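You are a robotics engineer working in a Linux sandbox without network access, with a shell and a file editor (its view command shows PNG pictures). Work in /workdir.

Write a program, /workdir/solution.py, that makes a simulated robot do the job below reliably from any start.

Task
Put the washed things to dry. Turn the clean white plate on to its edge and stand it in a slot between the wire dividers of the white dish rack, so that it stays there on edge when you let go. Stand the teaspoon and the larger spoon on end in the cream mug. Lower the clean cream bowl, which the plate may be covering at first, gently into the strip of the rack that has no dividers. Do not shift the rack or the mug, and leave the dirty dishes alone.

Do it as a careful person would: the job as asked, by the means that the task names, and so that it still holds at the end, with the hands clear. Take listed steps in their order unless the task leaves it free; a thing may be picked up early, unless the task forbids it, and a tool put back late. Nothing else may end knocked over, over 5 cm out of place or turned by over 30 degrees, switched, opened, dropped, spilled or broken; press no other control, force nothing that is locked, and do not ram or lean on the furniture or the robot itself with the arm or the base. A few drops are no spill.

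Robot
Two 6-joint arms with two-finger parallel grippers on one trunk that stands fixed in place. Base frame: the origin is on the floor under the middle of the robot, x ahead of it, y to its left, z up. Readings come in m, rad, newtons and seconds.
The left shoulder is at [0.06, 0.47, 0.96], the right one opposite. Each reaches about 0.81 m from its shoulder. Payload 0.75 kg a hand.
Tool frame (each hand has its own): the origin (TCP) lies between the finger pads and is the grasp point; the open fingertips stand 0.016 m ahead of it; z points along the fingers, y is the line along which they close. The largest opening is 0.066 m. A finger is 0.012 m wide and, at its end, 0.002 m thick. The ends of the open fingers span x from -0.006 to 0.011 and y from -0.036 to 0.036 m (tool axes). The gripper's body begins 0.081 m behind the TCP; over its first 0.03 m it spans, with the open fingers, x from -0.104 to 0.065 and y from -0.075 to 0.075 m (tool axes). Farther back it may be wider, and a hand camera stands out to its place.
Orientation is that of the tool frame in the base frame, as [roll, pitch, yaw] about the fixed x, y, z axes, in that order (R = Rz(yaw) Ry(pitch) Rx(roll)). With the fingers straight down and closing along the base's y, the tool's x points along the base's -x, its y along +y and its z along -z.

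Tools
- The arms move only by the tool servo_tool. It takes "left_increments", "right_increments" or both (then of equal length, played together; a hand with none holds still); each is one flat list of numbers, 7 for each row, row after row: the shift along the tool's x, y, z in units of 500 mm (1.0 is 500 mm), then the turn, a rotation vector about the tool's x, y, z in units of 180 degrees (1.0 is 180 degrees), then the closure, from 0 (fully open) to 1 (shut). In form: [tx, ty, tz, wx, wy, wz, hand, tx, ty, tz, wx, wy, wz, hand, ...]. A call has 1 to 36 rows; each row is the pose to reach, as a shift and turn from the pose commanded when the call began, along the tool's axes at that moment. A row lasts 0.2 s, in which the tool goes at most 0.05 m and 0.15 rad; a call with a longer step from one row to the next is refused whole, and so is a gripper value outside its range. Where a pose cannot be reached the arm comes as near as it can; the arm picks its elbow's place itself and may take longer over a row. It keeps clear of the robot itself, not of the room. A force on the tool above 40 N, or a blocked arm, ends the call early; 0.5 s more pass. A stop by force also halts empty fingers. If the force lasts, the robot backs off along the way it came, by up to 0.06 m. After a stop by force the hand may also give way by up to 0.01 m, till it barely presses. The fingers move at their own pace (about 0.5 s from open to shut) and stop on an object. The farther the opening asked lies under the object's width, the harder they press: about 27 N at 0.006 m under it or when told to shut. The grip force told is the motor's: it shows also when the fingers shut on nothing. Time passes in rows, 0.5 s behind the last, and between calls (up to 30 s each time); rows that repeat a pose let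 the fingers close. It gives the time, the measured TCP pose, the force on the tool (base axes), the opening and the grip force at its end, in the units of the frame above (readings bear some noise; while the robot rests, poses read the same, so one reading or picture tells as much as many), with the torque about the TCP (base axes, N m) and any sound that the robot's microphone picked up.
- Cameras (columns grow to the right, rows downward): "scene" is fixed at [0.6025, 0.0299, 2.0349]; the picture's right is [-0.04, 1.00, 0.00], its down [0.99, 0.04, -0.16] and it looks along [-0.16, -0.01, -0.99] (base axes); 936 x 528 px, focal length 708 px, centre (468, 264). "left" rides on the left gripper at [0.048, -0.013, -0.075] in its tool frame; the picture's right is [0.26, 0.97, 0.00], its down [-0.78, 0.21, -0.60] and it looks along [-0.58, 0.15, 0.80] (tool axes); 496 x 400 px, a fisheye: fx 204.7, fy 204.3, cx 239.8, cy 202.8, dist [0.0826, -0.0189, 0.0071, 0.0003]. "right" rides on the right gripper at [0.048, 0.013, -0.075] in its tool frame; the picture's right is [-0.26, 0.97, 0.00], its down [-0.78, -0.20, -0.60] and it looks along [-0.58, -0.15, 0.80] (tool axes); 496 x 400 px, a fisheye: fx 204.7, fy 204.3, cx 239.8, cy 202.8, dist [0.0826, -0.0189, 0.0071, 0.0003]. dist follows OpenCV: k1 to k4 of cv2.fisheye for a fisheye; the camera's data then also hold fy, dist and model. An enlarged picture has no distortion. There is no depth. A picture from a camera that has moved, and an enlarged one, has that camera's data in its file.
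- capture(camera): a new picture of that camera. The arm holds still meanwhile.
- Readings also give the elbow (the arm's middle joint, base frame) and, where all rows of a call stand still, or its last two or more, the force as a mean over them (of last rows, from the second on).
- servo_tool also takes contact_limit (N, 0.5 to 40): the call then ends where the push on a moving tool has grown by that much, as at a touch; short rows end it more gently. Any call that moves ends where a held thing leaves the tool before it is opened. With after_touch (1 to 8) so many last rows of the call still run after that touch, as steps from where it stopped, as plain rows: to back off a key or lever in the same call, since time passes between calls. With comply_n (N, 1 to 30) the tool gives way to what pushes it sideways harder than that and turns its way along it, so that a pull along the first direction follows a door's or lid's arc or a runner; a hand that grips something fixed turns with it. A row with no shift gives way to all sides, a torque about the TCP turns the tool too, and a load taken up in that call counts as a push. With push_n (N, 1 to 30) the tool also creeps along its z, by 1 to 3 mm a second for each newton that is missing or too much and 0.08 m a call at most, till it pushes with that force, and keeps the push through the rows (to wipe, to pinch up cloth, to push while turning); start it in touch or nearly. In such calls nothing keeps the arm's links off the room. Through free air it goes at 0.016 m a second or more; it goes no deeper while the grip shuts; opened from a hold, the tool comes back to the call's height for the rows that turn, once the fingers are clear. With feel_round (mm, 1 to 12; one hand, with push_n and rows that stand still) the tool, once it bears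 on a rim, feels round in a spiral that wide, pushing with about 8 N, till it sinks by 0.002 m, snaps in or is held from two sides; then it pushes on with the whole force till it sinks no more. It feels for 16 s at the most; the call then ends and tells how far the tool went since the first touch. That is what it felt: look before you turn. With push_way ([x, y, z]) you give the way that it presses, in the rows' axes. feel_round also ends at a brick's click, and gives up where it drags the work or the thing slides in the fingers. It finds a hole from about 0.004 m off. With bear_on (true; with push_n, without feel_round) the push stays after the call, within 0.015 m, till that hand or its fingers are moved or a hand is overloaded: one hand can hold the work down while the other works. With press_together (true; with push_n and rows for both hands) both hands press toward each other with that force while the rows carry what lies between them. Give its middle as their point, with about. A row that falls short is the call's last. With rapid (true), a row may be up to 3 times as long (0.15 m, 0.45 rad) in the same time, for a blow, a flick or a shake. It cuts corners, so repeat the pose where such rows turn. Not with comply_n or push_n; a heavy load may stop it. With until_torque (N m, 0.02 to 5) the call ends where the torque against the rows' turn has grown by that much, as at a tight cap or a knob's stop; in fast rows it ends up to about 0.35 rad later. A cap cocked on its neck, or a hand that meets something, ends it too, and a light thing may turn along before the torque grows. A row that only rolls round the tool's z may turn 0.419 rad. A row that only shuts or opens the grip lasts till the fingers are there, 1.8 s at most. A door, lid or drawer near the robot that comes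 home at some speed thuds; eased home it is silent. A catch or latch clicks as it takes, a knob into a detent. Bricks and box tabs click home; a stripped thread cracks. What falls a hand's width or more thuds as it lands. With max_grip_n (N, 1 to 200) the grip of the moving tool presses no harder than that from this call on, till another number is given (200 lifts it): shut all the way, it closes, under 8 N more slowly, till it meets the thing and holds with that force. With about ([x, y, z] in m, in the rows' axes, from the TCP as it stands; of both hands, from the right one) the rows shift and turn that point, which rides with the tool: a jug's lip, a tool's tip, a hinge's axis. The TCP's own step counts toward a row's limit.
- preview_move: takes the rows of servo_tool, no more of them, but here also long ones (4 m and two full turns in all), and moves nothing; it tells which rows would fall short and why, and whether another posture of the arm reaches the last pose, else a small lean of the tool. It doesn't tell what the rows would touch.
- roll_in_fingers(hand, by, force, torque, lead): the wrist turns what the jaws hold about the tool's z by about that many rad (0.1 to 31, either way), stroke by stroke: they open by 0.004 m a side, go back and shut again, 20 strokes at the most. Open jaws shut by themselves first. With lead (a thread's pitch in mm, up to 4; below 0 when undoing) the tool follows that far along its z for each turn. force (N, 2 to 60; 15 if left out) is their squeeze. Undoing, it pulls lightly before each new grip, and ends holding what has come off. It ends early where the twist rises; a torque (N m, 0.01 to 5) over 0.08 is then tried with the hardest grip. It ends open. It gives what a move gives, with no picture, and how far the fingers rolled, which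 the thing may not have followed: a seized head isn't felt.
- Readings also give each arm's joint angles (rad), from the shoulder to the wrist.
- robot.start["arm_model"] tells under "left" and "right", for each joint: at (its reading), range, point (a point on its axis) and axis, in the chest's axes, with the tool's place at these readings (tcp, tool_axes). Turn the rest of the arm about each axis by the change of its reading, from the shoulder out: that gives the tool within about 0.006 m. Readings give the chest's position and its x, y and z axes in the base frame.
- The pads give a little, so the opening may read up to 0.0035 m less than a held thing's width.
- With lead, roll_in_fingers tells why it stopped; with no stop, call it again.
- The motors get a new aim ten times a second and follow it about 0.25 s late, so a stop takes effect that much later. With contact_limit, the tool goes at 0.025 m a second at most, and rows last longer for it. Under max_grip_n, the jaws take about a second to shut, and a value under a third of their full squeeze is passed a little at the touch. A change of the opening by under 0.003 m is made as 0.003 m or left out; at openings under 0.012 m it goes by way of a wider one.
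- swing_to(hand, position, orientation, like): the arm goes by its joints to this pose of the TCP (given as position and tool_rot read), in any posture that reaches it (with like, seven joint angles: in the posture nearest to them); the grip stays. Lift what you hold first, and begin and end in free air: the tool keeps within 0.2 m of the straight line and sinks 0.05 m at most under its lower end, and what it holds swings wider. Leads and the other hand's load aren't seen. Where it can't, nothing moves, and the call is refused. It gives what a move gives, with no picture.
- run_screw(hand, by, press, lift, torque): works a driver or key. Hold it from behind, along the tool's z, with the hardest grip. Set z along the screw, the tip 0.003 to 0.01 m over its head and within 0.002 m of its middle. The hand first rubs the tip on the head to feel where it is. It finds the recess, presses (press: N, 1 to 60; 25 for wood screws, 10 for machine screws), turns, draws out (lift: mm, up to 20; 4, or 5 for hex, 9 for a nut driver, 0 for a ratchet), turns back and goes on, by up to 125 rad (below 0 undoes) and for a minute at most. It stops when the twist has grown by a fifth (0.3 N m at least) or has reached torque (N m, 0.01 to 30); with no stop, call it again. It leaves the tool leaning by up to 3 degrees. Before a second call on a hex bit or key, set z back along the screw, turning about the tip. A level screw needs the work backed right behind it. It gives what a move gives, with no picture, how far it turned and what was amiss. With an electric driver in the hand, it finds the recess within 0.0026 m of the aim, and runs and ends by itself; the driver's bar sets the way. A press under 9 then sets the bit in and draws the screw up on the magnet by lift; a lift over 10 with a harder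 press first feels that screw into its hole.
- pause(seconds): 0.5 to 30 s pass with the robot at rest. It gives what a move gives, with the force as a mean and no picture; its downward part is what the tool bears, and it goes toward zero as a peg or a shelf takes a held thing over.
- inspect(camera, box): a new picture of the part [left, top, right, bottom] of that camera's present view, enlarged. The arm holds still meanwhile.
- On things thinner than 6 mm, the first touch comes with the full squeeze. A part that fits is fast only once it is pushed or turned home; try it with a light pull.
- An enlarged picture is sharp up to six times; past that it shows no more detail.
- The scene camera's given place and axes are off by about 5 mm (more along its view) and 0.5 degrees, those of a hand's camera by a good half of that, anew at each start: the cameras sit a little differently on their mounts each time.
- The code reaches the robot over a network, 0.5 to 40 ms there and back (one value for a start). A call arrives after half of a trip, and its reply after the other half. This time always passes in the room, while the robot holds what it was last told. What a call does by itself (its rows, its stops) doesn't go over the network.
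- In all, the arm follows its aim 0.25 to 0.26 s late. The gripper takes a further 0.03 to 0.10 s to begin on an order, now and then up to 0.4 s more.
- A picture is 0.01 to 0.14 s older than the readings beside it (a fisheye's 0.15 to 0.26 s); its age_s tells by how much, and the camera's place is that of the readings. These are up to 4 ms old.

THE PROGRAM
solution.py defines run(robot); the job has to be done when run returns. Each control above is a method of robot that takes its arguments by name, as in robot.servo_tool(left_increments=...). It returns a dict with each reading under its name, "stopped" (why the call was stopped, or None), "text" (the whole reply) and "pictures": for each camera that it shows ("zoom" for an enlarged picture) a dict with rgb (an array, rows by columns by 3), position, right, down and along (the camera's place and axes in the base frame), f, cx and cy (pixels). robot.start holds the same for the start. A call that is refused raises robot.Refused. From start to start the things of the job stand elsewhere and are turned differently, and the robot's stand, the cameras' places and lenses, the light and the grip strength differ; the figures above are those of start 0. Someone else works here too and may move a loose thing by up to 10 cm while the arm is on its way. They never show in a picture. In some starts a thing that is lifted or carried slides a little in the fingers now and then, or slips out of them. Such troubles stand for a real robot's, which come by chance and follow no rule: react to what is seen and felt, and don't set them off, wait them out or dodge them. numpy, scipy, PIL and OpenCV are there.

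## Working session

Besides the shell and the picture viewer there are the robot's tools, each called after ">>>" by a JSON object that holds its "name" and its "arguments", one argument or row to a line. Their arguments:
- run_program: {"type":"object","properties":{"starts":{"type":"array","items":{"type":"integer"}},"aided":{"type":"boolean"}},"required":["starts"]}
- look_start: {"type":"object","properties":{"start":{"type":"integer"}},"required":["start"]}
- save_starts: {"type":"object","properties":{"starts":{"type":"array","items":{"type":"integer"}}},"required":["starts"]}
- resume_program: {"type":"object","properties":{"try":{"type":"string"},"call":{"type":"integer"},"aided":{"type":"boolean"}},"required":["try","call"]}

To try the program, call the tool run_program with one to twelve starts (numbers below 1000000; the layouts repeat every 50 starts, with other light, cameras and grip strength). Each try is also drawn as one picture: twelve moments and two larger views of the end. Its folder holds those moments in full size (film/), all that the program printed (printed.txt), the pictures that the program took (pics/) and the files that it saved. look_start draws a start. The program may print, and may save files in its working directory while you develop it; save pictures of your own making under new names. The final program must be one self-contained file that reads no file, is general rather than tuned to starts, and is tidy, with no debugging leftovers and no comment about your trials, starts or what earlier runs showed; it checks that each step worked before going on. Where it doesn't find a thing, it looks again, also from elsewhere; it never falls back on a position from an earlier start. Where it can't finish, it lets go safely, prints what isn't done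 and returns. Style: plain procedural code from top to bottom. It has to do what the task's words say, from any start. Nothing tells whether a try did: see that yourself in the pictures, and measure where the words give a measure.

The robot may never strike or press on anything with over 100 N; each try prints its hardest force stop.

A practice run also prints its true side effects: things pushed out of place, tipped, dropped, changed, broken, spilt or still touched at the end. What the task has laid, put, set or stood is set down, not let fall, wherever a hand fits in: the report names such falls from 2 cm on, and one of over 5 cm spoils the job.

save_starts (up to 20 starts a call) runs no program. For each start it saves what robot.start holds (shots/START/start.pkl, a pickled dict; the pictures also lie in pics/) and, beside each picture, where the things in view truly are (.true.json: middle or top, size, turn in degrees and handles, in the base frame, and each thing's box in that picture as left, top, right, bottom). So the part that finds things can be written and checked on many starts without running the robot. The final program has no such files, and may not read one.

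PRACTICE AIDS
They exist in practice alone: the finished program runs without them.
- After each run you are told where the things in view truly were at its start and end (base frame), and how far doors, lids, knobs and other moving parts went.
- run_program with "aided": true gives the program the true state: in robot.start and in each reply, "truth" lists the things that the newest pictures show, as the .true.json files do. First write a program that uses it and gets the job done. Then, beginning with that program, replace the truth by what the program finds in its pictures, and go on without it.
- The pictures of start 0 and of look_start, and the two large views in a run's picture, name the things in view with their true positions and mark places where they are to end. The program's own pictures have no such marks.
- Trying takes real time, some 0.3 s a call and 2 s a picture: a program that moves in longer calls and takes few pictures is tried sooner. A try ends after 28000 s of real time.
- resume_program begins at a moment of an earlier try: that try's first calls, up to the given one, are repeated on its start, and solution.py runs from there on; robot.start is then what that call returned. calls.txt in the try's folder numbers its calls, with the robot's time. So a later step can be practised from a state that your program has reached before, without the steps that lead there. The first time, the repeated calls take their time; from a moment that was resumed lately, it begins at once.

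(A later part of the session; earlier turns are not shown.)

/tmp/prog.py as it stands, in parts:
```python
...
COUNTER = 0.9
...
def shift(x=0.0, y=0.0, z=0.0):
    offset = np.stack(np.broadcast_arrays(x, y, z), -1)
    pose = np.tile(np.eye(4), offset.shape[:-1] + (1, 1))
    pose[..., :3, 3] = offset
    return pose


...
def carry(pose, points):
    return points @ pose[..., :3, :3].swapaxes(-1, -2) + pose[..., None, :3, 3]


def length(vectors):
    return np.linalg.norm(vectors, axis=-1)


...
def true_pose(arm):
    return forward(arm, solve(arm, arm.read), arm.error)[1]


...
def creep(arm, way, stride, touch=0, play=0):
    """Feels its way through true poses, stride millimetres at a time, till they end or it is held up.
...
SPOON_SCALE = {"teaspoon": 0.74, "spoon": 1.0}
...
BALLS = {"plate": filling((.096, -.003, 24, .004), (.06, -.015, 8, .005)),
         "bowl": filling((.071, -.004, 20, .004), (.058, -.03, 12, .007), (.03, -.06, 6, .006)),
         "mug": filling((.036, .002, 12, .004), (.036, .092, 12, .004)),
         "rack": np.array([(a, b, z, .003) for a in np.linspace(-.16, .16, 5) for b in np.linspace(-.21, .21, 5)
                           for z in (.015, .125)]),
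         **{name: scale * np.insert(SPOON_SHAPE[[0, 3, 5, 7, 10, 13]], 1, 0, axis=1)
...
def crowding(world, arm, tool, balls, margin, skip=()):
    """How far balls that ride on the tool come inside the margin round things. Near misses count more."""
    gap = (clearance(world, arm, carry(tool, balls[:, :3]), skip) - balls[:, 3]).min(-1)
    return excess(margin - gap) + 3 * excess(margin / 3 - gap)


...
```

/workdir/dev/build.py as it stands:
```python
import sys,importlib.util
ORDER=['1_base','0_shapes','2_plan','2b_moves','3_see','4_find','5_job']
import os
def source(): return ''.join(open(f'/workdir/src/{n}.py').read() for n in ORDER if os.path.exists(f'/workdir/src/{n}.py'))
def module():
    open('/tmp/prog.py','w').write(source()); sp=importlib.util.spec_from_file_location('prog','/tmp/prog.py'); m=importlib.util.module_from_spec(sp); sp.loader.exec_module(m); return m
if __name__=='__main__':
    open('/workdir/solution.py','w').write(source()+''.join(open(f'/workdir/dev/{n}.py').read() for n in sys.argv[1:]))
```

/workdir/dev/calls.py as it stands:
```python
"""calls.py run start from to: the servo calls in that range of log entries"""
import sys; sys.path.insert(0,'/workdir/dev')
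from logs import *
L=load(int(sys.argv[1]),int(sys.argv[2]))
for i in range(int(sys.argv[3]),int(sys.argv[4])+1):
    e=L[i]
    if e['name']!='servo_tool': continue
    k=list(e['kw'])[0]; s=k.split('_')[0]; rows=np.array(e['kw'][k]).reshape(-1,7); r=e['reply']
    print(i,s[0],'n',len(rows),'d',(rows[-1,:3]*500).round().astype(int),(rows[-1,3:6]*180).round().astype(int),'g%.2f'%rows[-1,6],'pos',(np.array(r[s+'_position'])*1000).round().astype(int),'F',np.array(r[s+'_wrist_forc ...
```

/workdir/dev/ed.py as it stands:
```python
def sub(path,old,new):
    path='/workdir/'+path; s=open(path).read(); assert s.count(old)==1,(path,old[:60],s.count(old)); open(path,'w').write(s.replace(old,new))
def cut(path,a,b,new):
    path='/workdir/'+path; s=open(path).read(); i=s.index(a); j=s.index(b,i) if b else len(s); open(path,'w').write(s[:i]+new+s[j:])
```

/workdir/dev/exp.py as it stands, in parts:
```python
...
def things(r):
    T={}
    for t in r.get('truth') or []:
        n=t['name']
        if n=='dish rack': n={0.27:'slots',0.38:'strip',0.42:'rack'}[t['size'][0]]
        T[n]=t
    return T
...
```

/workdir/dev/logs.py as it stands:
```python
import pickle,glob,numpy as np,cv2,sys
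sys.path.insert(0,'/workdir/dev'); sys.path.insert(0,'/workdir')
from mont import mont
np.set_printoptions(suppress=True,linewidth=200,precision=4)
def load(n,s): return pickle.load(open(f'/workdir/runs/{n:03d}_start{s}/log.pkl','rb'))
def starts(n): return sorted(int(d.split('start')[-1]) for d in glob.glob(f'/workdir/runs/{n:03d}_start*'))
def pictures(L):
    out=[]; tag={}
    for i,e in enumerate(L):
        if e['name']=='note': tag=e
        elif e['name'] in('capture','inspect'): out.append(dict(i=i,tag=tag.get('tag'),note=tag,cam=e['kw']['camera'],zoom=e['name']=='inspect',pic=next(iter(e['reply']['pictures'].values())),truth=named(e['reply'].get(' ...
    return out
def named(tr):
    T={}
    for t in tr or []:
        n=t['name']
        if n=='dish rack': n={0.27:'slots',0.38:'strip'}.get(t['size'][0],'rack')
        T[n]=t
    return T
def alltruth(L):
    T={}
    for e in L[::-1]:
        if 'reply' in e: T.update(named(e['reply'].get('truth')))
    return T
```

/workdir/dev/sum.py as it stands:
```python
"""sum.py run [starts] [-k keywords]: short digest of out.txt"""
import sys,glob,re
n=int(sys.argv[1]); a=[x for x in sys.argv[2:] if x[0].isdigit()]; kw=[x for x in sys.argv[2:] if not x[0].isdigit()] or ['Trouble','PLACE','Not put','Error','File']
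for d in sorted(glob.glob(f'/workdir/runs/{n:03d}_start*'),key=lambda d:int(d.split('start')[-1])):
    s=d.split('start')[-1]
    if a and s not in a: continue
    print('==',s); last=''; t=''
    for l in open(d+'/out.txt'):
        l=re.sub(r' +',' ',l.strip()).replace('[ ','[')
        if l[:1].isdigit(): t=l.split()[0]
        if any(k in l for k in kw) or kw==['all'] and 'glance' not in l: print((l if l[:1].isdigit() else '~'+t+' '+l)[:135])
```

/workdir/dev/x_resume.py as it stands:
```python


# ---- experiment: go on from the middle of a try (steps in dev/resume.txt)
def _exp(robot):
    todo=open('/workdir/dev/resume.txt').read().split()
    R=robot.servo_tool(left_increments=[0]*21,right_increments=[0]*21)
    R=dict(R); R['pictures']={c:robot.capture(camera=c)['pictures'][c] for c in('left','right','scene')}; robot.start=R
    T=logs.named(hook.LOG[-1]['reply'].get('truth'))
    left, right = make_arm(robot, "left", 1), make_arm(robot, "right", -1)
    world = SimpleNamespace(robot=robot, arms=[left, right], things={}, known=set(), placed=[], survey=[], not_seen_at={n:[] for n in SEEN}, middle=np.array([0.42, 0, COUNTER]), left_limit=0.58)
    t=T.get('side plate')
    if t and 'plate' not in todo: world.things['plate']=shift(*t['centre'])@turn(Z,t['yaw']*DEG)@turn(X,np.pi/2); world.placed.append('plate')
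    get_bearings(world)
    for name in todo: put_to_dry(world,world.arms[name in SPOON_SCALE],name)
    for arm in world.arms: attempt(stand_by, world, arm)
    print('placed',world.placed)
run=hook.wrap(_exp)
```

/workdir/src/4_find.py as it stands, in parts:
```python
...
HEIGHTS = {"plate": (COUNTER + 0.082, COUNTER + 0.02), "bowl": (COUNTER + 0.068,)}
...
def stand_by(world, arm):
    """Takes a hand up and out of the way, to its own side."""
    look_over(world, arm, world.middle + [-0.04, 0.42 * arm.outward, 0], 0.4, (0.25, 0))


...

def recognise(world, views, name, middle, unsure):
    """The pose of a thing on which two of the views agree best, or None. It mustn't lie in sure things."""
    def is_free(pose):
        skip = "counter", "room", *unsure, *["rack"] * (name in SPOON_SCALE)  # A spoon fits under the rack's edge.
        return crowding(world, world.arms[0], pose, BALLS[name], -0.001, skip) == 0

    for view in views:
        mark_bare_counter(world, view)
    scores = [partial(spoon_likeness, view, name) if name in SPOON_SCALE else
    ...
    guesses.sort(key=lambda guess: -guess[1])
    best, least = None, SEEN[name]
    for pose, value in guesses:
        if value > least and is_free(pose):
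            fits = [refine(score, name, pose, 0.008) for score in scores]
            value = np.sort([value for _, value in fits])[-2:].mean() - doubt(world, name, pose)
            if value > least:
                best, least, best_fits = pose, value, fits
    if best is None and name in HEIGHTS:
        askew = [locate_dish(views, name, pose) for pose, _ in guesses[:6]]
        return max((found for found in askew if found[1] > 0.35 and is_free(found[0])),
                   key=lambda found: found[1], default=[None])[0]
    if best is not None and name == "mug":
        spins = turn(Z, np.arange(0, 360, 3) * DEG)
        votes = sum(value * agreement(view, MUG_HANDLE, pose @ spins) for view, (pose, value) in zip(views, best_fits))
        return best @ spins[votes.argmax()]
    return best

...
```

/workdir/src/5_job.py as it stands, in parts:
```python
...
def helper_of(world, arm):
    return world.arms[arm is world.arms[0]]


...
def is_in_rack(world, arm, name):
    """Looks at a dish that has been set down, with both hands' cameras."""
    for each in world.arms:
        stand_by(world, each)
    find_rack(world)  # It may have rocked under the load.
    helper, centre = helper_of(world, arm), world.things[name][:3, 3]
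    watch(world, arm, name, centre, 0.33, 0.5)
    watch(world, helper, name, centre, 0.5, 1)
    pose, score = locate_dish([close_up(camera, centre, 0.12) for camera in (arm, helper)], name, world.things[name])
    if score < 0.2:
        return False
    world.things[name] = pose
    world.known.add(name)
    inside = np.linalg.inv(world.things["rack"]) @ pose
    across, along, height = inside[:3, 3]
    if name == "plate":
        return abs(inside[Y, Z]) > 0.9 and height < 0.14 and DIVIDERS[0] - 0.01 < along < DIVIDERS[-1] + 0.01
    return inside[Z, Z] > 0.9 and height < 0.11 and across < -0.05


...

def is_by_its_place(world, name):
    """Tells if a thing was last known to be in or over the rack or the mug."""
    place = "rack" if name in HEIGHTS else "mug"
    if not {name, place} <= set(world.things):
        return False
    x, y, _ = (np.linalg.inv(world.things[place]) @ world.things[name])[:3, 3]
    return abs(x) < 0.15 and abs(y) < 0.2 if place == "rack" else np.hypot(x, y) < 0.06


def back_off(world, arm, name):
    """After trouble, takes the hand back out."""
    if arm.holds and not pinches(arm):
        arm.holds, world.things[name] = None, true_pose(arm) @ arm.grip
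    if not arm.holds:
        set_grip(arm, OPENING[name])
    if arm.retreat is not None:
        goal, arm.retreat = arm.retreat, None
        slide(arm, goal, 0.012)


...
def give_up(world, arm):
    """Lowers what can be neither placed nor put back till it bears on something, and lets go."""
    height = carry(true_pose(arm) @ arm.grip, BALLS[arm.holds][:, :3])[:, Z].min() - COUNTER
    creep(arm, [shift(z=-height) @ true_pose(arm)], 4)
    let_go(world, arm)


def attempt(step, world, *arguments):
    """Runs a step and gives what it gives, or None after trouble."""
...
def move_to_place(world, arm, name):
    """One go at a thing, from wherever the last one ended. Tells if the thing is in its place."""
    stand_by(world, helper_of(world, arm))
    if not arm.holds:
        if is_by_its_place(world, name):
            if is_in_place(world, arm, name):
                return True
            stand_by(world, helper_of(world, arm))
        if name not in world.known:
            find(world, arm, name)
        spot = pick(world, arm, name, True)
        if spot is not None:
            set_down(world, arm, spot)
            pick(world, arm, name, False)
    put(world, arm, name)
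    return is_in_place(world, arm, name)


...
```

```bash
cd /workdir; grep -h "recognise plate" runs/0{28,30,31,32,33,34}_start*/out.txt | awk '{printf "%s/%s%s ", $6,$8,($0~/askew/?"A":"")}'; echo; grep -h "recognise bowl" runs/0{28,30,31,32,33,34}_start*/out.txt | awk '{printf "%s/%s%s ", $6,$8,($0~/askew/?"A"$NF:"")}'; echo; python3 dev/sum.py 34 103 all | grep -v choose | sed -n 1,70p | cut -c1-130
```

```text
0.79/0.29 0.78/0.31 0.79/0.32 0.76/0.25 0.78/0.31 0.76/0.30 0.78/0.32 0.72/0.31 0.73/0.31 0.74/0.30 0.75/0.28 0.74/0.33 0.72/0.31 0.78/0.32 0.77/0.31 0.77/0.30 0.79/0.32 0.79/0.33 0.64/0.22 0.66/0.30 0.66/0.24 0.69/0.31 0.65/0.32 0.66/0.32 0.67/0.24 0.68/0.31 0.76/0.33 0.77/0.30 0.74/0.32 0.79/0.30 0.76/0.24 0.65/0.23 0.67/0.24 0.70/0.27 0.75/0.31 0.74/0.25 0.78/0.29 0.76/0.30 0.80/0.32 0.75/0.25 0.76/0.29 0.76/0.31 0.75/0.27 0.75/0.28 0.69/0.23 0.75/0.30 
0.00/0.27A0.33 0.69/0.26 0.00/0.26A0.36 0.66/0.28 0.00/0.28A0.34 0.66/0.26 0.00/0.24A0.33 0.70/0.21 0.00/0.25A0.33 0.68/0.21 0.00/0.27A0.33 0.69/0.26 0.00/0.27A0.34 0.68/0.23 0.00/0.28A0.32 0.70/0.27 0.00/0.23A0.33 0.70/0.24 0.00/0.28A0.34 0.66/0.26 0.00/0.24A0.32 0.67/0.18 0.00/0.26A0.35 0.00/0.28A0.33 0.69/0.29 0.69/0.26 0.70/0.26 0.69/0.22A0.43 0.00/0.25A0.35 0.68/0.28 0.00/0.26A0.33 0.68/0.24 0.00/0.22A0.33 0.69/0.25 0.00/0.28A0.34 0.70/0.22 0.00/0.28A0.36 0.67/0.31 0.00/0.44A0.25 0.00/0.31A0.34 0.00/0.31A0.32 0.00/0.31A0.34 0.00/0.26A0.33 0.00/0.30A0.34 0.00/0.31A0.33 0.00/0.25A0.34 0.00/0.28A0.34 0.65/0.24 0.00/0.26A0.33 0.67/0.23 0.00/0.24A0.36 0.67/0.24 0.00/0.23A0.34 0.68/0.21 0.00/0.26A0.34 0.72/0.23 0.00/0.23A0.23 0.00/0.31A0.34 0.00/0.29A0.32 0.68/0.23 0.00/0.23A0.34 0.65/0.27 0.00/0.24A0.23 0.66/0.20 0.00/0.22A0.34 0.68/0.27 0.00/0.26A0.34 0.67/0.21 0.00/0.26A0.35 0.71/0.27 0.00/0.24A0.31 0.65/0.19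 0.00/0.22A0.32 0.69/0.20 0.00/0.23A0.34 0.69/0.26 0.00/0.29A0.33 0.69/0.26 0.00/0.25A0.31 0.66/0.27 0.00/0.24A0.22 0.69/0.24 0.00/0.26A0.33 0.66/0.25 
== 103
3 rack 0.60 [0.396 -0.037 0.9 ] [0. 0.]
32 recognise plate 3 best 0.76 other 0.31 [0.449 0.343 0.982] tilt 0 err [-6 1 0]
32 recognise bowl 3 best 0.00 other 0.23 NONE askew 0.34
38 sight plate 0.79 True [8. -0. 4.] 1deg err [2 0 4]
42 sight plate 0.74 True [3. 2. -0.] 0deg err [5 2 4]
50 short pick [1. 1. 0.] w 0.0359
79 grip plate 0.44 [0. -0. 3.] [-0. -2. 0.] hand [0. 2. 3.] err [3 0 0]
118 short put [-1. 3. 1.] w 0.0039
134 rack 0.54 [0.395 -0.039 0.9 ] [0. 0.]
144 IN PLACE plate 0.36 err [1 10 -4] true [0.446, 0.096, 1.02] 81
162 recognise mug 3 best 0.68 other 0.30 [0.501 -0.399 0.9 ] tilt 0 err [2 0 1]
162 recognise spoon 3 best 0.50 other 0.35 [0.31 -0.382 0.9 ] tilt 0 err [8 1 0]
162 recognise teaspoon 3 best 0.44 other 0.46 [0.321 -0.296 0.9 ] tilt 0 err [3 1 0]
166 sight teaspoon 0.30 True [-2. 5. 0.] 2deg err [0 5 0]
170 sight teaspoon 0.34 True [8. 7. 0.] 0deg err [-50 -16 0]
193 short pick [1. 2. -5.] w 0.0224
~193 Trouble: the fingers did not get a good hold of the teaspoon
215 recognise mug 3 best 0.72 other 0.35 [0.5 -0.398 0.9 ] tilt 0 err [1 1 1]
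215 recognise spoon 3 best 0.49 other 0.38 [0.307 -0.382 0.9 ] tilt 0 err [5 1 0]
215 recognise teaspoon 3 best 0.43 other 0.42 [0.385 -0.27 0.9 ] tilt 0 err [2 -4 0]
219 sight teaspoon 0.26 True [-2. 4. -0.] 1deg err [0 0 0]
223 sight teaspoon 0.34 True [-6. 4. -0.] 4deg err [-5 4 0]
247 short pick [-1. 2. -3.] w 0.0211
~247 Trouble: the fingers did not get a good hold of the teaspoon
269 recognise mug 3 best 0.73 other 0.37 [0.501 -0.398 0.9 ] tilt 0 err [2 1 1]
269 recognise spoon 3 best 0.49 other 0.36 [0.307 -0.38 0.9 ] tilt 0 err [5 3 0]
269 recognise teaspoon 3 best 0.51 other 0.45 [0.384 -0.283 0.9 ] tilt 0 err [1 0 0]
273 sight teaspoon 0.32 True [5. 2. -0.] 1deg err [5 2 0]
277 sight teaspoon 0.38 True [-4. 0. -0.] 1deg err [1 2 0]
299 short pick [0. 1. -3.] w 0.0213
351 sight teaspoon 0.45 True [-6. -5. -0.] 1deg err [-1 2 1]
355 sight teaspoon 0.45 True [-4. 1. -0.] 0deg err [-5 3 1]
376 short pick [-1. -1. -1.] w 0.0226
~376 Trouble: the right arm stopped in row 3 (right hand): the held thing left the tool; the commanded pose is now the measured on
406 recognise mug 3 best 0.70 other 0.37 [0.499 -0.398 0.9 ] tilt 0 err [0 1 1]
406 recognise spoon 3 best 0.49 other 0.37 [0.305 -0.382 0.9 ] tilt 0 err [3 0 0]
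406 recognise teaspoon 3 best 0.55 other 0.40 [0.406 -0.479 0.9 ] tilt 0 err [1 -2 0]
410 sight teaspoon 0.52 True [-2. 3. -0.] 2deg err [-1 2 0]
414 sight teaspoon 0.50 True [-2. 1. 0.] 0deg err [-4 2 0]
434 short pick [1. 1. -2.] w 0.0218
~434 Trouble: the right arm stopped in row 3 (right hand): the held thing left the tool; the commanded pose is now the measured on
464 recognise mug 3 best 0.71 other 0.36 [0.5 -0.398 0.9 ] tilt 0 err [1 1 1]
464 recognise spoon 3 best 0.50 other 0.35 [0.307 -0.38 0.9 ] tilt 0 err [5 3 0]
464 recognise teaspoon 3 best 0.52 other 0.43 [0.388 -0.478 0.9 ] tilt 0 err [0 -1 0]
467 sight teaspoon 0.45 True [-2. 2. 0.] 2deg err [-2 1 0]
471 sight teaspoon 0.47 True [-4. 2. -0.] 0deg err [-6 2 0]
493 short pick [-0. -0. -2.] w 0.0221
505 sight mug 0.64 True [-1. -1. 0.] 0deg err [0 1 1]
524 grip teaspoon 0.32 [-7. -1. 4.] [-2. 3. -0.] hand [3. -3. -3.] err [4 1 -6]
563 short put [1. -0. 0.] w 0.0016
584 aslarge 0.13
584 IN PLACE teaspoon 0.42 err [0 -1 -2] true [0.498, -0.392, 0.97] 115
591 sight spoon 0.47 True [-6. -5. -0.] 0deg err [-1 -2 0]
595 sight spoon 0.47 True [5. -2. -0.] 1deg err [4 -3 0]
619 short pick [1. -0. 3.] w 0.0268
633 sight mug 0.53 True [4. 0. 0.] 0deg err [4 1 1]
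651 grip spoon 0.46 [-12. 0. 6.] [4. 10. 0.] hand [2. -1. -3.] err [3 -1 -12]
687 short put [-1. -1. -1.] w 0.0104
708 IN PLACE spoon 0.45 err [4 -2 3] true [0.505, -0.379, 0.985] 58
728 recognise bowl 3 best 0.69 other 0.26 [0.459 0.346 0.969] tilt 0 err [-1 4 1]
732 sight bowl 0.56 True [1. -2. -4.] 0deg err [0 2 -3]
736 sight bowl 0.48 True [3. 1. -2.] 0deg err [3 3 -6]
747 short pick [0. -1. -1.] w 0.0356
776 grip bowl 0.54 [-0. 3. -8.] [7. 1. 0.] hand [3. -3. -3.] err [-1 -1 -2]
827 short put [-3. 2. 4.] w 0.0101
843 rack 0.48 [0.393 -0.041 0.9 ] [0. 0.]
855 IN PLACE bowl 0.57 err [1 6 -3] true [0.323, -0.077, 0.958] 0
~855 All four things are put to dry.
~855 cpu 183 calls 860
```

```bash
cd /workdir; cat src/0_shapes.py src/3_see.py
```

```text
# ---------------------------------------------------------------------------------- the things
# Frames: the rack's and the mug's lie on the counter under their middles, x toward the dividers or
# the handle. The plate's and the bowl's lie in the middle of the rim, z out of the hollow. A
# spoon's lies on the counter under its middle, x toward its bowl.

def strokes(corners, spacing):
    """A line through corners, cut into short strokes (count, 2, 3)."""
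    corners = np.array(corners, float)
    run = np.r_[0, length(np.diff(corners, axis=0)).cumsum()]
    cuts = np.linspace(0, run[-1], int(run[-1] / spacing) + 2)
    points = np.stack([np.interp(cuts, run, column) for column in corners.T], -1)
    return np.stack([points[:-1], points[1:]], 1)


def ring(radius, z, count):
    angle = np.linspace(0, 2 * np.pi, count + 1)
    points = np.c_[radius * np.cos(angle), radius * np.sin(angle), np.full(count + 1, z)]
    return np.stack([points[:-1], points[1:]], 1)


def rack_wires():
    wires = []
    for a, b, z in ((.157, .207, .122), (.1553, .2052, .073), (.1518, .2017, .022)):
        for side in (-1, 1):
            wires += [strokes([(side * a, -.18, z), (side * a, .18, z)], .03),
                      strokes([(-.13, side * b, z), (.13, side * b, z)], .02)]
    wires += [strokes([(a, -.19, .0184), (a, .19, .0184)], .05) for a in (-.088, -.003, .099)]
    for b in np.r_[-.175, -.145, DIVIDERS]:
        wires.append(strokes([(-.135, b, .0214), (.135, b, .0214)], .05))
        wires += [strokes([(side * .1506, b, .035), (side * .1566, b, .115)], .05) for side in (-1, 1)]
    for b in DIVIDERS:
        wires.append(strokes([(.015, b - .0045, .096), (.081, b - .0045, .096)], .025))
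        wires += [strokes([(a, b - .0003, .03), (a, b - .0027, .075)], .05) for a in (-.003, .099)]
    return np.vstack(wires)


def spoon_outline(scale):
    """The edges of a spoon's handle and of its bowl."""
    along, height, half_width = SPOON_SHAPE.T * scale
    sides = [np.c_[along, side * half_width, height] for side in (1, -1)]
    neck = half_width[1:].argmin() + 1
    handle = np.vstack([sides[0][neck::-1], sides[1][:neck + 1]])
    bowl = np.vstack([sides[0][neck + 1:], sides[1][:neck:-1]])
    return [strokes(handle, 0.005 * scale), strokes(bowl, 0.004 * scale)]


def spoon_probes(scale):
    """Points left of, on and right of a spoon's handle, and inside, near and round its bowl's rim."""
    along, height, half_width = SPOON_SHAPE.T * scale
    places = np.linspace(along[1], along[6], 24)
    handle = [np.c_[places, share * np.interp(places, along, half_width) + gap, np.interp(places, along, height)]
              for share, gap in ((-1, -0.005), (-0.5, 0), (0.5, 0), (1, 0.005))]
    bowl = [ring(1, 1, 24)[:, 0] * (scale * np.array([0.029 * share, 0.019 * share, z]) + [gap, gap, 0])
            + [0.065 * scale, 0, 0] for share, z, gap in ((0.45, 0.005, 0), (0.85, 0.011, 0), (1, 0.012, 0.004))]
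    return np.array(handle + bowl)


DIVIDERS, DIVIDER_LEAN = -0.095 + 0.03 * np.arange(10), 3.2 * DEG
RACK_FEET = np.array([(a, b, 0) for a in (-0.125, 0.125) for b in (-0.175, 0.175)])
# Place along the large spoon, height over the counter and half width.
SPOON_SHAPE = np.array([(-94.5, 2, 2.5), (-90.5, 2, 5), (-80, 2.5, 5.4), (-55, 4, 5.4), (-30, 8, 4.4),
                        (0, 13, 3.1), (27, 16, 2.3), (35, 14, 3.5), (40, 14, 11), (50, 13, 17.3),
                        (60, 12.5, 19.3), (70, 12, 18.7), (80, 11.5, 15.8), (90, 11, 9.3),
                        (94.5, 11, 3.5)]) / 1000
SPOON_SCALE = {"teaspoon": 0.74, "spoon": 1.0}
OUTLINES = {"rack": [rack_wires()],
            "plate": [ring(0.0995, -0.001, 90)],
            "bowl": [ring(0.0748, -0.002, 72)],
            "mug": [np.vstack([ring(0.0394, 0.094, 40), ring(0.0356, 0.094, 40)])],
            "teaspoon": spoon_outline(SPOON_SCALE["teaspoon"]),
            "spoon": spoon_outline(SPOON_SCALE["spoon"])}
MUG_HANDLE = np.vstack([strokes([(.045, y, .083), (.055, y, .082), (.066, y, .072), (.071, y, .055),
                                 (.066, y, .04)], 0.003) for y in (-0.007, 0.007)])
PROBES = {name: spoon_probes(scale) for name, scale in SPOON_SCALE.items()}


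def filling(*rings):
    """Balls (x, y, z, radius) that stand for a round thing, from rings (radius, z, count, thickness)."""
    return np.vstack([np.c_[ring(r, z, count)[:, 0], np.full(count, size)] for r, z, count, size in rings])


BALLS = {"plate": filling((.096, -.003, 24, .004), (.06, -.015, 8, .005)),
         "bowl": filling((.071, -.004, 20, .004), (.058, -.03, 12, .007), (.03, -.06, 6, .006)),
         "mug": filling((.036, .002, 12, .004), (.036, .092, 12, .004)),
         "rack": np.array([(a, b, z, .003) for a in np.linspace(-.16, .16, 5) for b in np.linspace(-.21, .21, 5)
                           for z in (.015, .125)]),
         **{name: scale * np.insert(SPOON_SHAPE[[0, 3, 5, 7, 10, 13]], 1, 0, axis=1)
            for name, scale in SPOON_SCALE.items()}}


# ---------------------------------------------------------------------------------- pictures

def make_view(picture, pose=None):
    """A picture with its camera's pose, which by default is the one that the robot tells."""
    if pose is None:
        pose = shift(*picture["position"])
        axes = np.array([picture["right"], picture["down"], picture["along"]]).T
        pose[:3, :3] = Rotation.from_matrix(axes).as_matrix()
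    return SimpleNamespace(picture=picture, image=picture["rgb"].astype(np.float32), pose=pose, fields={})


def project(view, points):
    """Pixels, as column + 1j * row, of points in the camera's frame."""
    lens = view.picture
    x, y, z = np.moveaxis(points.astype(np.float32), -1, 0)
    if lens.get("model") == "fisheye":
        radius = np.hypot(x, y) + 1e-9
        angle = np.arctan2(radius, z)
        scale = angle / radius * np.polyval(np.r_[lens["dist"][::-1], 1].astype(np.float32), angle * angle)
    else:
        scale = 1 / np.maximum(z, 1e-3)
    pixels = lens["f"] * x * scale + lens["cx"] - 0.5
    return (pixels + 1j * (lens.get("fy", lens["f"]) * y * scale + lens["cy"] - 0.5)).astype(np.complex64)


def pixels_of(view, points):
    return project(view, carry(np.linalg.inv(view.pose), points))


def sample(image, pixels):
    return cv2.remap(image, pixels.real.copy(), pixels.imag.copy(), cv2.INTER_LINEAR)


def line_field(image, blur, wires):
    """Where edges, or bright wires, run: their direction at double angle, and what isn't dark."""
    smooth = cv2.GaussianBlur(image, (0, 0), blur)
    if wires:
        xx, yy, xy = (cv2.Sobel(smooth[..., 2], -1, *order) for order in ((2, 0), (0, 2), (1, 1)))
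        lines = xx - yy + 2j * xy
        lines *= np.clip(-(xx + yy) / (abs(lines) + 1e-6) + 0.5, 0, 1)
    else:
        lines = -((cv2.Sobel(smooth, -1, 1, 0) + 1j * cv2.Sobel(smooth, -1, 0, 1)) ** 2).sum(-1)
        lines /= np.sqrt(abs(lines)) + 1e-6
    grey = image.mean(-1)
    lit = cv2.dilate(np.uint8(grey > 0.4 * np.percentile(grey, 90)), np.ones((7, 7))) > 0
    lines *= lit / (abs(lines) + 2 * np.median(abs(lines[lit])) + 1e-6) if lit.any() else 0
    return np.dstack([lines.real, lines.imag, lit]).astype(np.float32)


def agreement(view, outline, poses, blur=1.0):
    """How well an outline at each of these poses lies on the picture's lines, from 0 to 1."""
    kind = blur, outline is OUTLINES["rack"][0]
    if kind not in view.fields:
        view.fields[kind] = line_field(view.image, *kind)
    to_camera = (np.linalg.inv(view.pose) @ poses).reshape(-1, 4, 4).astype(np.float32)
    ends = project(view, carry(to_camera, outline.reshape(-1, 3).astype(np.float32)))
    found = sample(view.fields[kind], (ends[:, ::2] + ends[:, 1::2]) / 2)
    way = (ends[:, 1::2] - ends[:, ::2]) ** 2
    match = (found[..., 0] * way.real + found[..., 1] * way.imag) / (abs(way) + 0.1)
    return match.sum(-1) / np.maximum(found[..., 2].sum(-1), 0.6 * len(outline))


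def overlook(view, outline, pose, blur):
    """Wipes a thing's own lines out of what other outlines are compared with."""
    field = view.fields[blur, False] = line_field(view.image, blur, False)
    pixels = pixels_of(view, carry(pose, outline))
    width = 0.003 * view.picture["f"] / length(pose[:3, 3] - view.pose[:3, 3])
    cv2.polylines(field, np.int32(np.dstack([pixels.real, pixels.imag])), False, (0, 0, 0), int(width + 2 * blur))


def likeness(views, parts, blur, poses):
    """Agreement over several pictures, in which an outline's worst part counts most."""
    scores = np.mean([[agreement(view, part, poses, blur) for part in parts] for view in views], 0)
    return (scores.mean(0) + scores.min(0)) / 2


def openness(view, poses):
    """The cosine between the line of sight and the axis of a dish at each of these poses."""
    local = np.linalg.inv(view.pose) @ poses
    return abs((local[..., :3, Z] * local[..., :3, 3]).sum(-1)) / length(local[..., :3, 3])


def mark_bare_counter(world, view):
    """Notes for each pixel how much it looks like bare counter. The rack's floor and the mug do not."""
    grey = cv2.GaussianBlur(view.image, (0, 0), 0.6).mean(-1)
    usual = np.log(np.median(grey[grey >= 0.4 * np.percentile(grey, 90)]) + 12)
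    local = np.log(cv2.medianBlur(np.uint8(grey), 61) + np.float32(12))
    odd = abs(np.log(grey + 12) - np.where(abs(local - usual) < 0.3, local, usual))
    view.bare = excess(1 - 2 * odd).astype(np.float32)
    for name in {"rack", "mug"} & set(world.things):
        body = BALLS[name][:, :3] * ((0.9, 0.9, 0) if name == "rack" else 1)
        points = carry(np.linalg.inv(view.pose) @ world.things[name], body)
        pixels = project(view, points[points[:, Z] > 0.02])
        if len(pixels):
            hull = cv2.convexHull(np.int32(np.clip(np.c_[pixels.real, pixels.imag], -1e4, 1e4)))
            cv2.fillConvexPoly(view.bare, hull, 0)
    view.roomy = cv2.blur(view.bare, (15, 15))


def spoon_likeness(view, name, poses):
    """How well a spoon lying at each of these poses explains the edges and the gap in the counter."""
    pixels = pixels_of(view, carry(poses.reshape(-1, 4, 4), PROBES[name].reshape(-1, 3)))
    bare = 1 - sample(1 - view.bare, pixels).reshape(-1, 7, 24)  # Outside the picture it shows no spoon.
    thirds = bare[:, :4].reshape(-1, 4, 3, 8)
    handle = thirds[:, ::3].mean(-1).min(1) - thirds[:, 1:3].min(1).mean(-1)
    bowl = np.sort(bare[:, 6])[:, 12:].mean(-1) - bare[:, 4:6].mean(-1).max(1)
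    contrast = np.c_[handle, bowl, bowl]
    return (contrast.mean(1) + contrast.min(1)) / 4 + likeness([view], OUTLINES[name], 1.0, poses) / 2


def difference_of(view, old, new):
    """A view that shows what has changed between two pictures."""
    return SimpleNamespace(picture=view.picture, image=new.image - old.image + 128, pose=view.pose, fields={})


def change_in(view, other, hand):
    """A view that is positive where it differs from the other one, negative where not, and 0 on the hand."""
    new, old = (np.log(cv2.GaussianBlur(each.image, (0, 0), 0.8) + 30) for each in (view, other))
    new -= np.median(new - old, (0, 1))
    nearest = np.clip(new, cv2.erode(old, np.ones((3, 3))), cv2.dilate(old, np.ones((3, 3))))
    change = np.minimum(5 * abs(new - nearest).max(-1), 1) - 0.4
    balls = hand_balls(0.006)
    for each in (view, other):
        centres = carry(np.linalg.inv(each.pose) @ hand, balls[:, :3])
        sizes = each.picture["f"] * (balls[:, 3] + 0.003) / np.maximum(centres[:, Z], 0.02)
        for pixel, size in zip(project(each, centres), sizes):
            cv2.circle(change, (int(pixel.real), int(pixel.imag)), int(size), 0, -1)
    return SimpleNamespace(picture=view.picture, image=cv2.GaussianBlur(change, (0, 0), 1.5), pose=view.pose)


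def cover(changes, name, poses):
    """How well a spoon at each of these poses covers what has changed, and no more."""
    points = carry(poses.reshape(-1, 4, 4), PROBES[name][:, ::2].reshape(-1, 3))
    found = np.mean([sample(view.image, pixels_of(view, points)) for view in changes], 0)
    return found.reshape(-1, 7, 12).mean(-1) @ [0, 0.25, 0.25, 0, 0.25, 0.25, -0.3]


def fit(score, poses_for, spread, tries=600, rounds=40, caution=0.03):
    """The best scoring pose of those that parameters within the spread give, and its score."""
    spread = np.array(spread)

    def cost(choice):
        return caution * ((choice.T / spread) ** 2).mean(-1) - score(poses_for(choice))

    pose = poses_for(search(cost, -spread, spread, tries, rounds)[0])
    return pose, score(pose)[0]


def scan(view, name, height, middle, reach):
    """The likeliest level poses of a thing within reach of a point, along x and along y."""
    step = 0.004 if name == "rack" else 0.003
    count, border = int(2 * reach / step), int(length(np.vstack(OUTLINES[name])[..., :2]).max() / step) + 4
    offsets = step * np.arange(-border, count + border) - reach
    xs, ys = np.meshgrid(middle[X] + offsets, middle[Y] + offsets, indexing="ij")

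    @cache
    def layer(z):
        pixels = pixels_of(view, np.dstack([xs, ys, np.full_like(xs, height + z)]))
        if name in SPOON_SCALE:
            return sample(cv2.GaussianBlur(view.bare, (0, 0), 1), pixels)
        field = line_field(sample(cv2.GaussianBlur(view.image, (0, 0), 0.8), pixels), 0.8, name == "rack")
        return field[..., 0] + 1j * field[..., 1]

    def mean_at(points, weights):
        cells = np.round(points[:, :2] / step).astype(int) + border
        return sum((layer(round(z / 0.006) * 0.006)[i:i + count, j:j + count] * weight).real
                   for (i, j), z, weight in zip(cells, points[:, Z], weights)) / len(points)

    def score_at(yaw):
        if name in SPOON_SCALE:
            bare = [mean_at(row[::2], np.ones(12, np.float32)) for row in carry(turn(Z, yaw), PROBES[name])]
            handle = np.minimum(bare[0], bare[3]) - (bare[1] + bare[2]) / 2
            bowl = 0.3 + 0.6 * bare[6] - (bare[4] + bare[5]) / 2
            return (handle + bowl) / 2 + np.minimum(handle, bowl)
        outline = OUTLINES[name][0]
        level = carry(turn(Z, yaw), outline[abs(outline[:, 1, Z] - outline[:, 0, Z]) < 0.003][::2])
        way = level[:, 1] - level[:, 0]
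        return mean_at(level.mean(1), np.exp(-2j * np.arctan2(way[:, X], way[:, Y])).astype(np.complex64))

    yaws = np.arange(0, 360, {"rack": 2, "teaspoon": 4, "spoon": 3}.get(name, 360)) * DEG
    scores = np.array([score_at(yaw) for yaw in yaws])
    best = scores.max(0)
    peaks = np.argwhere((best == cv2.dilate(best, np.ones((5, 5)))) & (best > 0))
    peaks = peaks[np.argsort(-best[tuple(peaks.T)])[:8 if name in SPOON_SCALE else 4]]
    return [shift(*middle[:2] + step * peak - reach, height) @ turn(Z, yaws[scores[:, peak[0], peak[1]].argmax()])
            for peak in peaks]
```

```bash
cd /workdir; python3 dev/calls.py 34 103 375 386 | cut -c1-110; python3 dev/calls.py 34 103 433 444 | cut -c1-110;  python3 dev/calls.py 34 103 246 249 | cut -c1-110; python3 dev/calls.py 34 102 377 388 | cut -c1-110; python3 dev/calls.py 34 102 438 441 | cut -c1-110
```

```text
375 r n 1 d [-4  3 -6] [ 0 -1  0] g0.67 pos [ 401 -477  917] F [ 2 -1  7] w0.0226 bend2.11 
376 r n 3 d [0 0 0] [0 0 0] g1.00 pos [ 401 -478  917] F [ 0 -1  4] w0.0073 bend2.11 
377 r n 1 d [-1  0 -8] [0 0 0] g1.00 pos [ 398 -478  917] F [-2  0 -7] w0.0073 bend2.11 
378 r n 1 d [-4  1 -7] [ 0 -1  0] g1.00 pos [ 400 -477  922] F [  0   0 -10] w0.0073 bend2.09 
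379 r n 1 d [-2  0 -6] [ 0 -1  0] g1.00 pos [ 401 -478  929] F [  1  -1 -10] w0.0073 bend2.09 
380 r n 1 d [-1  0 -7] [0 0 0] g1.00 pos [ 402 -478  936] F [  1   0 -10] w0.0073 bend2.07 
381 r n 1 d [ 0  0 -7] [0 0 0] g1.00 pos [ 400 -478  942] F [  0   0 -10] w0.0073 bend2.06 
382 r n 1 d [-1  1 -7] [0 0 0] g1.00 pos [ 401 -478  949] F [  0  -1 -10] w0.0073 bend2.04 
383 r n 1 d [ 0  0 -7] [0 0 0] g1.00 pos [ 401 -476  955] F [  0  -2 -10] w0.0073 bend2.03 
384 r n 3 d [ -7   1 -45] [0 0 0] g1.00 pos [ 401 -480 1003] F [-5  0 -2] w0.0000 bend1.91 stopped in row 3 (r
385 r n 3 d [0 0 0] [0 0 0] g0.67 pos [ 401 -480 1004] F [-3  0 -4] w0.0221 bend1.91 
386 r n 1 d [2 3 2] [0 0 0] g0.67 pos [ 401 -478 1003] F [ 6 -2  5] w0.0221 bend1.91 
433 r n 1 d [ 0 -1 -8] [0 0 0] g0.67 pos [ 378 -493  917] F [-9  3  2] w0.0218 bend2.16 
434 r n 3 d [0 0 0] [0 0 0] g1.00 pos [ 378 -494  917] F [-6  2  0] w0.0070 bend2.15 
435 r n 1 d [-1  1 -8] [0 0 0] g1.00 pos [ 377 -494  920] F [-5  0 -6] w0.0070 bend2.15 
436 r n 1 d [-2  0 -6] [ 0 -1  0] g1.00 pos [ 378 -494  922] F [ -1   0 -10] w0.0070 bend2.14 
437 r n 1 d [-1  0 -6] [ 0 -1  0] g1.00 pos [ 379 -494  929] F [ 0 -2 -9] w0.0070 bend2.14 
438 r n 1 d [-1  1 -7] [0 0 0] g1.00 pos [ 378 -493  935] F [  1  -1 -10] w0.0070 bend2.12 
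439 r n 1 d [-2  1 -6] [0 0 0] g1.00 pos [ 378 -493  942] F [  0  -2 -10] w0.0070 bend2.11 
440 r n 1 d [-2  0 -7] [0 0 0] g1.00 pos [ 379 -493  949] F [  1   0 -10] w0.0070 bend2.09 
441 r n 1 d [-1  1 -6] [0 0 0] g1.00 pos [ 379 -492  955] F [ 0  0 -9] w0.0070 bend2.08 
442 r n 3 d [ -6   3 -45] [0 0 0] g1.00 pos [ 380 -490 1001] F [-3  0 -3] w0.0000 bend1.97 stopped in row 3 (r
443 r n 3 d [0 0 0] [0 0 0] g0.67 pos [ 380 -490 1001] F [-4  1 -3] w0.0221 bend1.97 
444 r n 1 d [ 1 -2  1] [0 0 0] g0.67 pos [ 379 -491 1001] F [6 0 5] w0.0221 bend1.97 
246 r n 1 d [ -8   1 -14] [ 0 -2  0] g0.67 pos [ 400 -291  924] F [-4  2  0] w0.0211 bend2.09 
247 r n 3 d [0 0 0] [0 0 0] g1.00 pos [ 400 -292  924] F [-7  0  0] w0.0018 bend2.08 
248 r n 3 d [0 0 0] [0 0 0] g0.67 pos [ 400 -292  924] F [-6 -1 -1] w0.0216 bend2.08 
249 r n 9 d [ -3  -6 -96] [ 0 -1  3] g0.67 pos [ 392 -346  993] F [ 0  1 -9] w0.0218 bend2.00 
377 r n 1 d [ 1 -2 -9] [0 1 0] g0.59 pos [ 376 -373  917] F [-6 -2  1] w0.0269 bend2.04 
378 r n 3 d [0 0 0] [0 0 0] g1.00 pos [ 375 -373  917] F [-8 -3  0] w0.0078 bend2.04 
379 r n 1 d [ 0  0 -8] [0 0 0] g1.00 pos [ 374 -374  920] F [-7 -3 -7] w0.0078 bend2.03 
380 r n 1 d [ 1  0 -7] [0 1 0] g1.00 pos [ 376 -373  923] F [-2 -1 -9] w0.0078 bend2.02 
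381 r n 1 d [ 0  0 -7] [0 1 0] g1.00 pos [ 376 -373  930] F [ 3  2 -8] w0.0078 bend2.02 
382 r n 1 d [ 0  0 -7] [0 0 0] g1.00 pos [ 376 -374  935] F [ -1   0 -10] w0.0078 bend2.01 
383 r n 1 d [ 1  0 -7] [0 0 0] g1.00 pos [ 376 -373  942] F [  0   0 -10] w0.0078 bend1.99 
384 r n 1 d [ 0  0 -7] [0 0 0] g1.00 pos [ 377 -374  948] F [ -1   1 -11] w0.0078 bend1.97 
385 r n 1 d [ 0  0 -7] [0 0 0] g1.00 pos [ 377 -374  956] F [ -1   0 -10] w0.0078 bend1.96 
386 r n 3 d [  1  -1 -45] [0 0 0] g1.00 pos [ 378 -374 1001] F [3 0 3] w0.0000 bend1.85 stopped in row 3 (righ
387 r n 3 d [0 0 0] [0 0 0] g0.59 pos [ 378 -374 1001] F [4 1 3] w0.0269 bend1.85 
388 r n 1 d [-1  0  0] [0 0 0] g0.59 pos [ 378 -374 1001] F [10  2  5] w0.0269 bend1.85 
438 r n 1 d [ -6   0 -11] [ 0 -2  1] g0.59 pos [ 410 -405  918] F [6 0 7] w0.0273 bend2.02 
439 r n 3 d [0 0 0] [0 0 0] g1.00 pos [ 410 -404  918] F [3 0 2] w0.0016 bend2.02 
440 r n 3 d [0 0 0] [0 0 0] g0.59 pos [ 411 -404  918] F [9 1 6] w0.0265 bend2.02 
441 r n 8 d [  0  -4 -92] [1 1 1] g0.59 pos [ 401 -418  998] F [ 0  0 -9] w0.0265 bend1.84 
```

```bash
cd /workdir; cp -r src src_old6; cat > /tmp/e1.py <<'E'
import sys; sys.path.insert(0,'/workdir/dev')
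from ed import sub,cut
F='/workdir/src/4_find.py'; J='/workdir/src/5_job.py'
sub(F,'''def recognise(world, views, name, middle, unsure):''','''def is_over_rack(world, pose):
    across, along, _ = (np.linalg.inv(world.things["rack"]) @ pose)[:3, 3]
    return abs(across) < 0.15 and abs(along) < 0.2


def recognise(world, views, name, middle, unsure):''')
sub(F,'''        skip = "counter", "room", *unsure, *["rack"] * (name in SPOON_SCALE)  # A spoon fits under the rack's edge.
        return crowding(world, world.arms[0], pose, BALLS[name], -0.001, skip) == 0
''','''        skip = "counter", "room", "rack", *unsure  # A thing may reach under the rack's edge or lean on it.
        return not is_over_rack(world, pose) and crowding(world, world.arms[0], pose, BALLS[name], -0.001, skip) == 0
''')
sub(F,'''    if best is None and name in HEIGHTS:
''','''    if best is None and name in HEIGHTS and name in world.things:  # It may have fallen and lie askew.
''')
sub(J,'''    if score < 0.2:
        return False
''','''    if score < (0.2 if name == "plate" else 0.35):
        return False
''')
cut(J,'def is_by_its_place','def back_off','''def is_by_its_place(world, name):
    """Tells if a thing was last known to be in the rack or the mug."""
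    if name not in world.things:
        return False
    if name in HEIGHTS:
        return is_over_rack(world, world.things[name])
    return "mug" in world.things and length(world.things[name][:2, 3] - world.things["mug"][:2, 3]) < 0.06


def way_down(arm):
    """The shift that would take the held thing straight down to the counter."""
    return shift(z=COUNTER - carry(true_pose(arm) @ arm.grip, BALLS[arm.holds][:, :3])[:, Z].min())


''')
sub(J,'''        arm.holds, world.things[name] = None, true_pose(arm) @ arm.grip
''','''        world.things[name] = shift(z=0.01) @ way_down(arm) @ true_pose(arm) @ arm.grip
        arm.holds = None
''')
sub(J,'''    height = carry(true_pose(arm) @ arm.grip, BALLS[arm.holds][:, :3])[:, Z].min() - COUNTER
    creep(arm, [shift(z=-height) @ true_pose(arm)], 4)
''','''    creep(arm, [way_down(arm) @ true_pose(arm)], 4)
''')
sub(J,'''            stand_by(world, helper_of(world, arm))
        if name not in world.known:
''','''            stand_by(world, helper_of(world, arm))
            attempt(find, world, arm, name)  # Only if it has not fallen out is it taken from there.
        if name not in world.known:
''')
E
python3 /tmp/e1.py; cat dev/ed.py; grep -n "servo_tool" runs/034_start102/calls.txt | wc -l; python3 - <<'E'
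import sys; sys.path.insert(0,'/workdir/dev')
import logs,pickle
L=pickle.load(open('/workdir/runs/034_start102/log.pkl','rb'))
n=0
for i,e in enumerate(L):
    if 'reply' in e and e['name'] in('servo_tool','capture','inspect'): n+=1
    if 628<=i<=633: print(i,n,e['name'],e.get('reply',{}).get('time'))
E
sed -n 555,575p runs/034_start102/calls.txt
```

```text
def sub(path,old,new):
    path='/workdir/'+path; s=open(path).read(); assert s.count(old)==1,(path,old[:60],s.count(old)); open(path,'w').write(s.replace(old,new))
def cut(path,a,b,new):
    path='/workdir/'+path; s=open(path).read(); i=s.index(a); j=s.index(b,i) if b else len(s); open(path,'w').write(s[:i]+new+s[j:])
544
628 544 servo_tool 721.7
629 545 servo_tool 722.9
630 546 servo_tool 734.9
631 547 servo_tool 737.4
632 548 servo_tool 739.1
633 549 servo_tool 740.1
555 757.2 s servo_tool
556 757.3 s capture
557 762.0 s servo_tool
558 762.7 s servo_tool
559 762.7 s capture
560 763.1 s inspect
561 763.2 s inspect
562 767.7 s servo_tool
563 768.4 s servo_tool
564 775.5 s servo_tool
565 776.6 s servo_tool
566 780.4 s servo_tool
567 781.4 s servo_tool
568 781.5 s inspect
569 786.9 s inspect
570 791.4 s servo_tool
571 791.5 s capture
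572 796.2 s servo_tool
573 797.0 s servo_tool
574 797.0 s capture
575 797.5 s inspectTraceback (most recent call last):
  File "/tmp/e1.py", line 4, in <module>
    sub(F,'''def recognise(world, views, name, middle, unsure):''','''def is_over_rack(world, pose):
    ~~~^^^^^^^^^^^^^^^^^^^^^^^^^^^^^^^^^^^^^^^^^^^^^^^^^^^^^^^^^^^^^^^^^^^^^^^^^^^^^^^^^^^^^^^^^^^^^
        across, along, _ = (np.linalg.inv(world.things["rack"]) @ pose)[:3, 3]
        ^^^^^^^^^^^^^^^^^^^^^^^^^^^^^^^^^^^^^^^^^^^^^^^^^^^^^^^^^^^^^^^^^^^^^^
    ...<2 lines>...
    
    
    def recognise(world, views, name, middle, unsure):''')
    ^^^^^^^^^^^^^^^^^^^^^^^^^^^^^^^^^^^^^^^^^^^^^^^^^^^^^^
  File "/workdir/dev/ed.py", line 2, in sub
    path='/workdir/'+path; s=open(path).read(); assert s.count(old)==1,(path,old[:60],s.count(old)); open(path,'w').write(s.replace(old,new))
                             ~~~~^^^^^^
FileNotFoundError: [Errno 2] No such file or directory: '/workdir//workdir/src/4_find.py'
```

```bash
cd /workdir; sed -i "s#F='/workdir/src/4_find.py'; J='/workdir/src/5_job.py'#F='src/4_find.py'; J='src/5_job.py'#" /tmp/e1.py; python3 /tmp/e1.py
python3 - <<'E'
p='/workdir/dev/x_resume.py'; s=open(p).read()
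s=s.replace("""    for name in todo: put_to_dry""","""    for k,name in enumerate(todo):
        if '@' in name:
            name,xyz=name.split('@'); todo[k]=name; world.things[name]=shift(*map(float,xyz.split(',')))
    for name in todo: put_to_dry""")
open(p,'w').write(s)
E
echo "bowl@0.36,0.06,0.978" > dev/resume.txt; python3 dev/build.py diag x_resume; python3 -c "import ast;ast.parse(open('/workdir/solution.py').read())"
```

```text
(no output)
```

>>> {"name": "resume_program", "arguments": {
  "try": "034_start102",
  "call": 547,
  "aided": true
}}

```text
start 102: the program ran to its end; ended at 965 s after 158 calls; force stops 0; side effects: none; picture: runs/035_start102/film.png
truly, at the start (base frame, m): side plate middle [0.46, 0.38, 0.972], turned -90.0 degrees; dish rack top [0.448, 0.04, 0.924], turned -90.0 degrees; teaspoon middle [0.322, -0.436, 0.907], turned -151.0 degrees; drying mug top [0.48, -0.3, 0.907], turned -90.0 degrees; spoon middle [0.309, -0.345, 0.909], turned -180.0 degrees; dish rack top [0.317, 0.0, 0.924], turned -90.0 degrees; spray bottle middle [0.4, 0.655, 1.035], turned -10.0 degrees; mug middle [0.48, -0.318, 0.947], turned -90.0 degrees; kitchen scale tare button middle [0.299, 0.765, 0.919], slid to -0.0 (shut 0.0, open 0.002); dish cloth middle [0.39, -0.747, 0.904], its own corners [[0.253, -0.63, 0.903], [0.267, -0.881, 0.904], [0.526, -0.867, 0.905], [0.509, -0.611, 0.903]], 100% lying open; front ring knob middle [0.613, -0.359, 0.913], turned to 0.0 degrees (shut 0.0, open 270.0); kitchen scale middle [0.385, 0.82, 0.909], turned -90.0 degrees; kettle switch middle [0.596, 0.718, 0.938], turned to 0.0 degrees (shut 0.0, open 14.0)
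truly, at the end (base frame, m): side plate middle [0.448, 0.115, 1.02], turned -8.0 degrees; dish rack top [0.448, 0.038, 0.924], turned -90.0 degrees; teaspoon middle [0.492, -0.279, 0.972], turned -119.0 degrees; drying mug top [0.48, -0.3, 0.907], turned -90.0 degrees; spoon middle [0.507, -0.307, 0.983], turned 175.0 degrees; cereal bowl middle [0.322, -0.059, 0.958], turned -52.0 degrees; dish rack top [0.317, -0.002, 0.924], turned -90.0 degrees; mug middle [0.48, -0.318, 0.947], turned -90.0 degrees; spray bottle middle [0.4, 0.655, 1.035], turned -10.0 degrees; front ring knob middle [0.613, -0.359, 0.913], turned to 0.0 degrees (shut 0.0, open 270.0); dishwasher program dial middle [0.263, -0.413, 0.782], turned to 0.0 degrees (shut 0.0, open 240.0)
truly, parts that move: kitchen scale tare button slides from 0 (shut) to 2 (open) mm: -0 at the start, -0 to -0 on the way, -0 at the end; front ring knob turns from 0 (shut) to 270 (open) degrees: 0 at the start, 0 to 0 on the way, 0 at the end; kettle switch turns from 0 (shut) to 14 (open) degrees: 0 at the start, 0 to 0 on the way, 0 at the end; back ring knob turns from 0 (shut) to 270 (open) degrees: 0 at the start, 0 to 0 on the way, 0 at the end; top drawer slides from 0 (shut) to 475 (open) mm: 0 at the start, 0 to 0 on the way, 0 at the end; second drawer slides from 0 (shut) to 475 (open) mm: 0 at the start, 0 to 0 on the way, 0 at the end; dishwasher program dial turns from 0 (shut) to 240 (open) degrees: 0 at the start, 0 to 0 on the way, 0 at the end; spray bottle trigger turns from 0 (shut) to 20 (open) degrees: -0 at the start, -0 to -0 on the way, -0 at the end
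```

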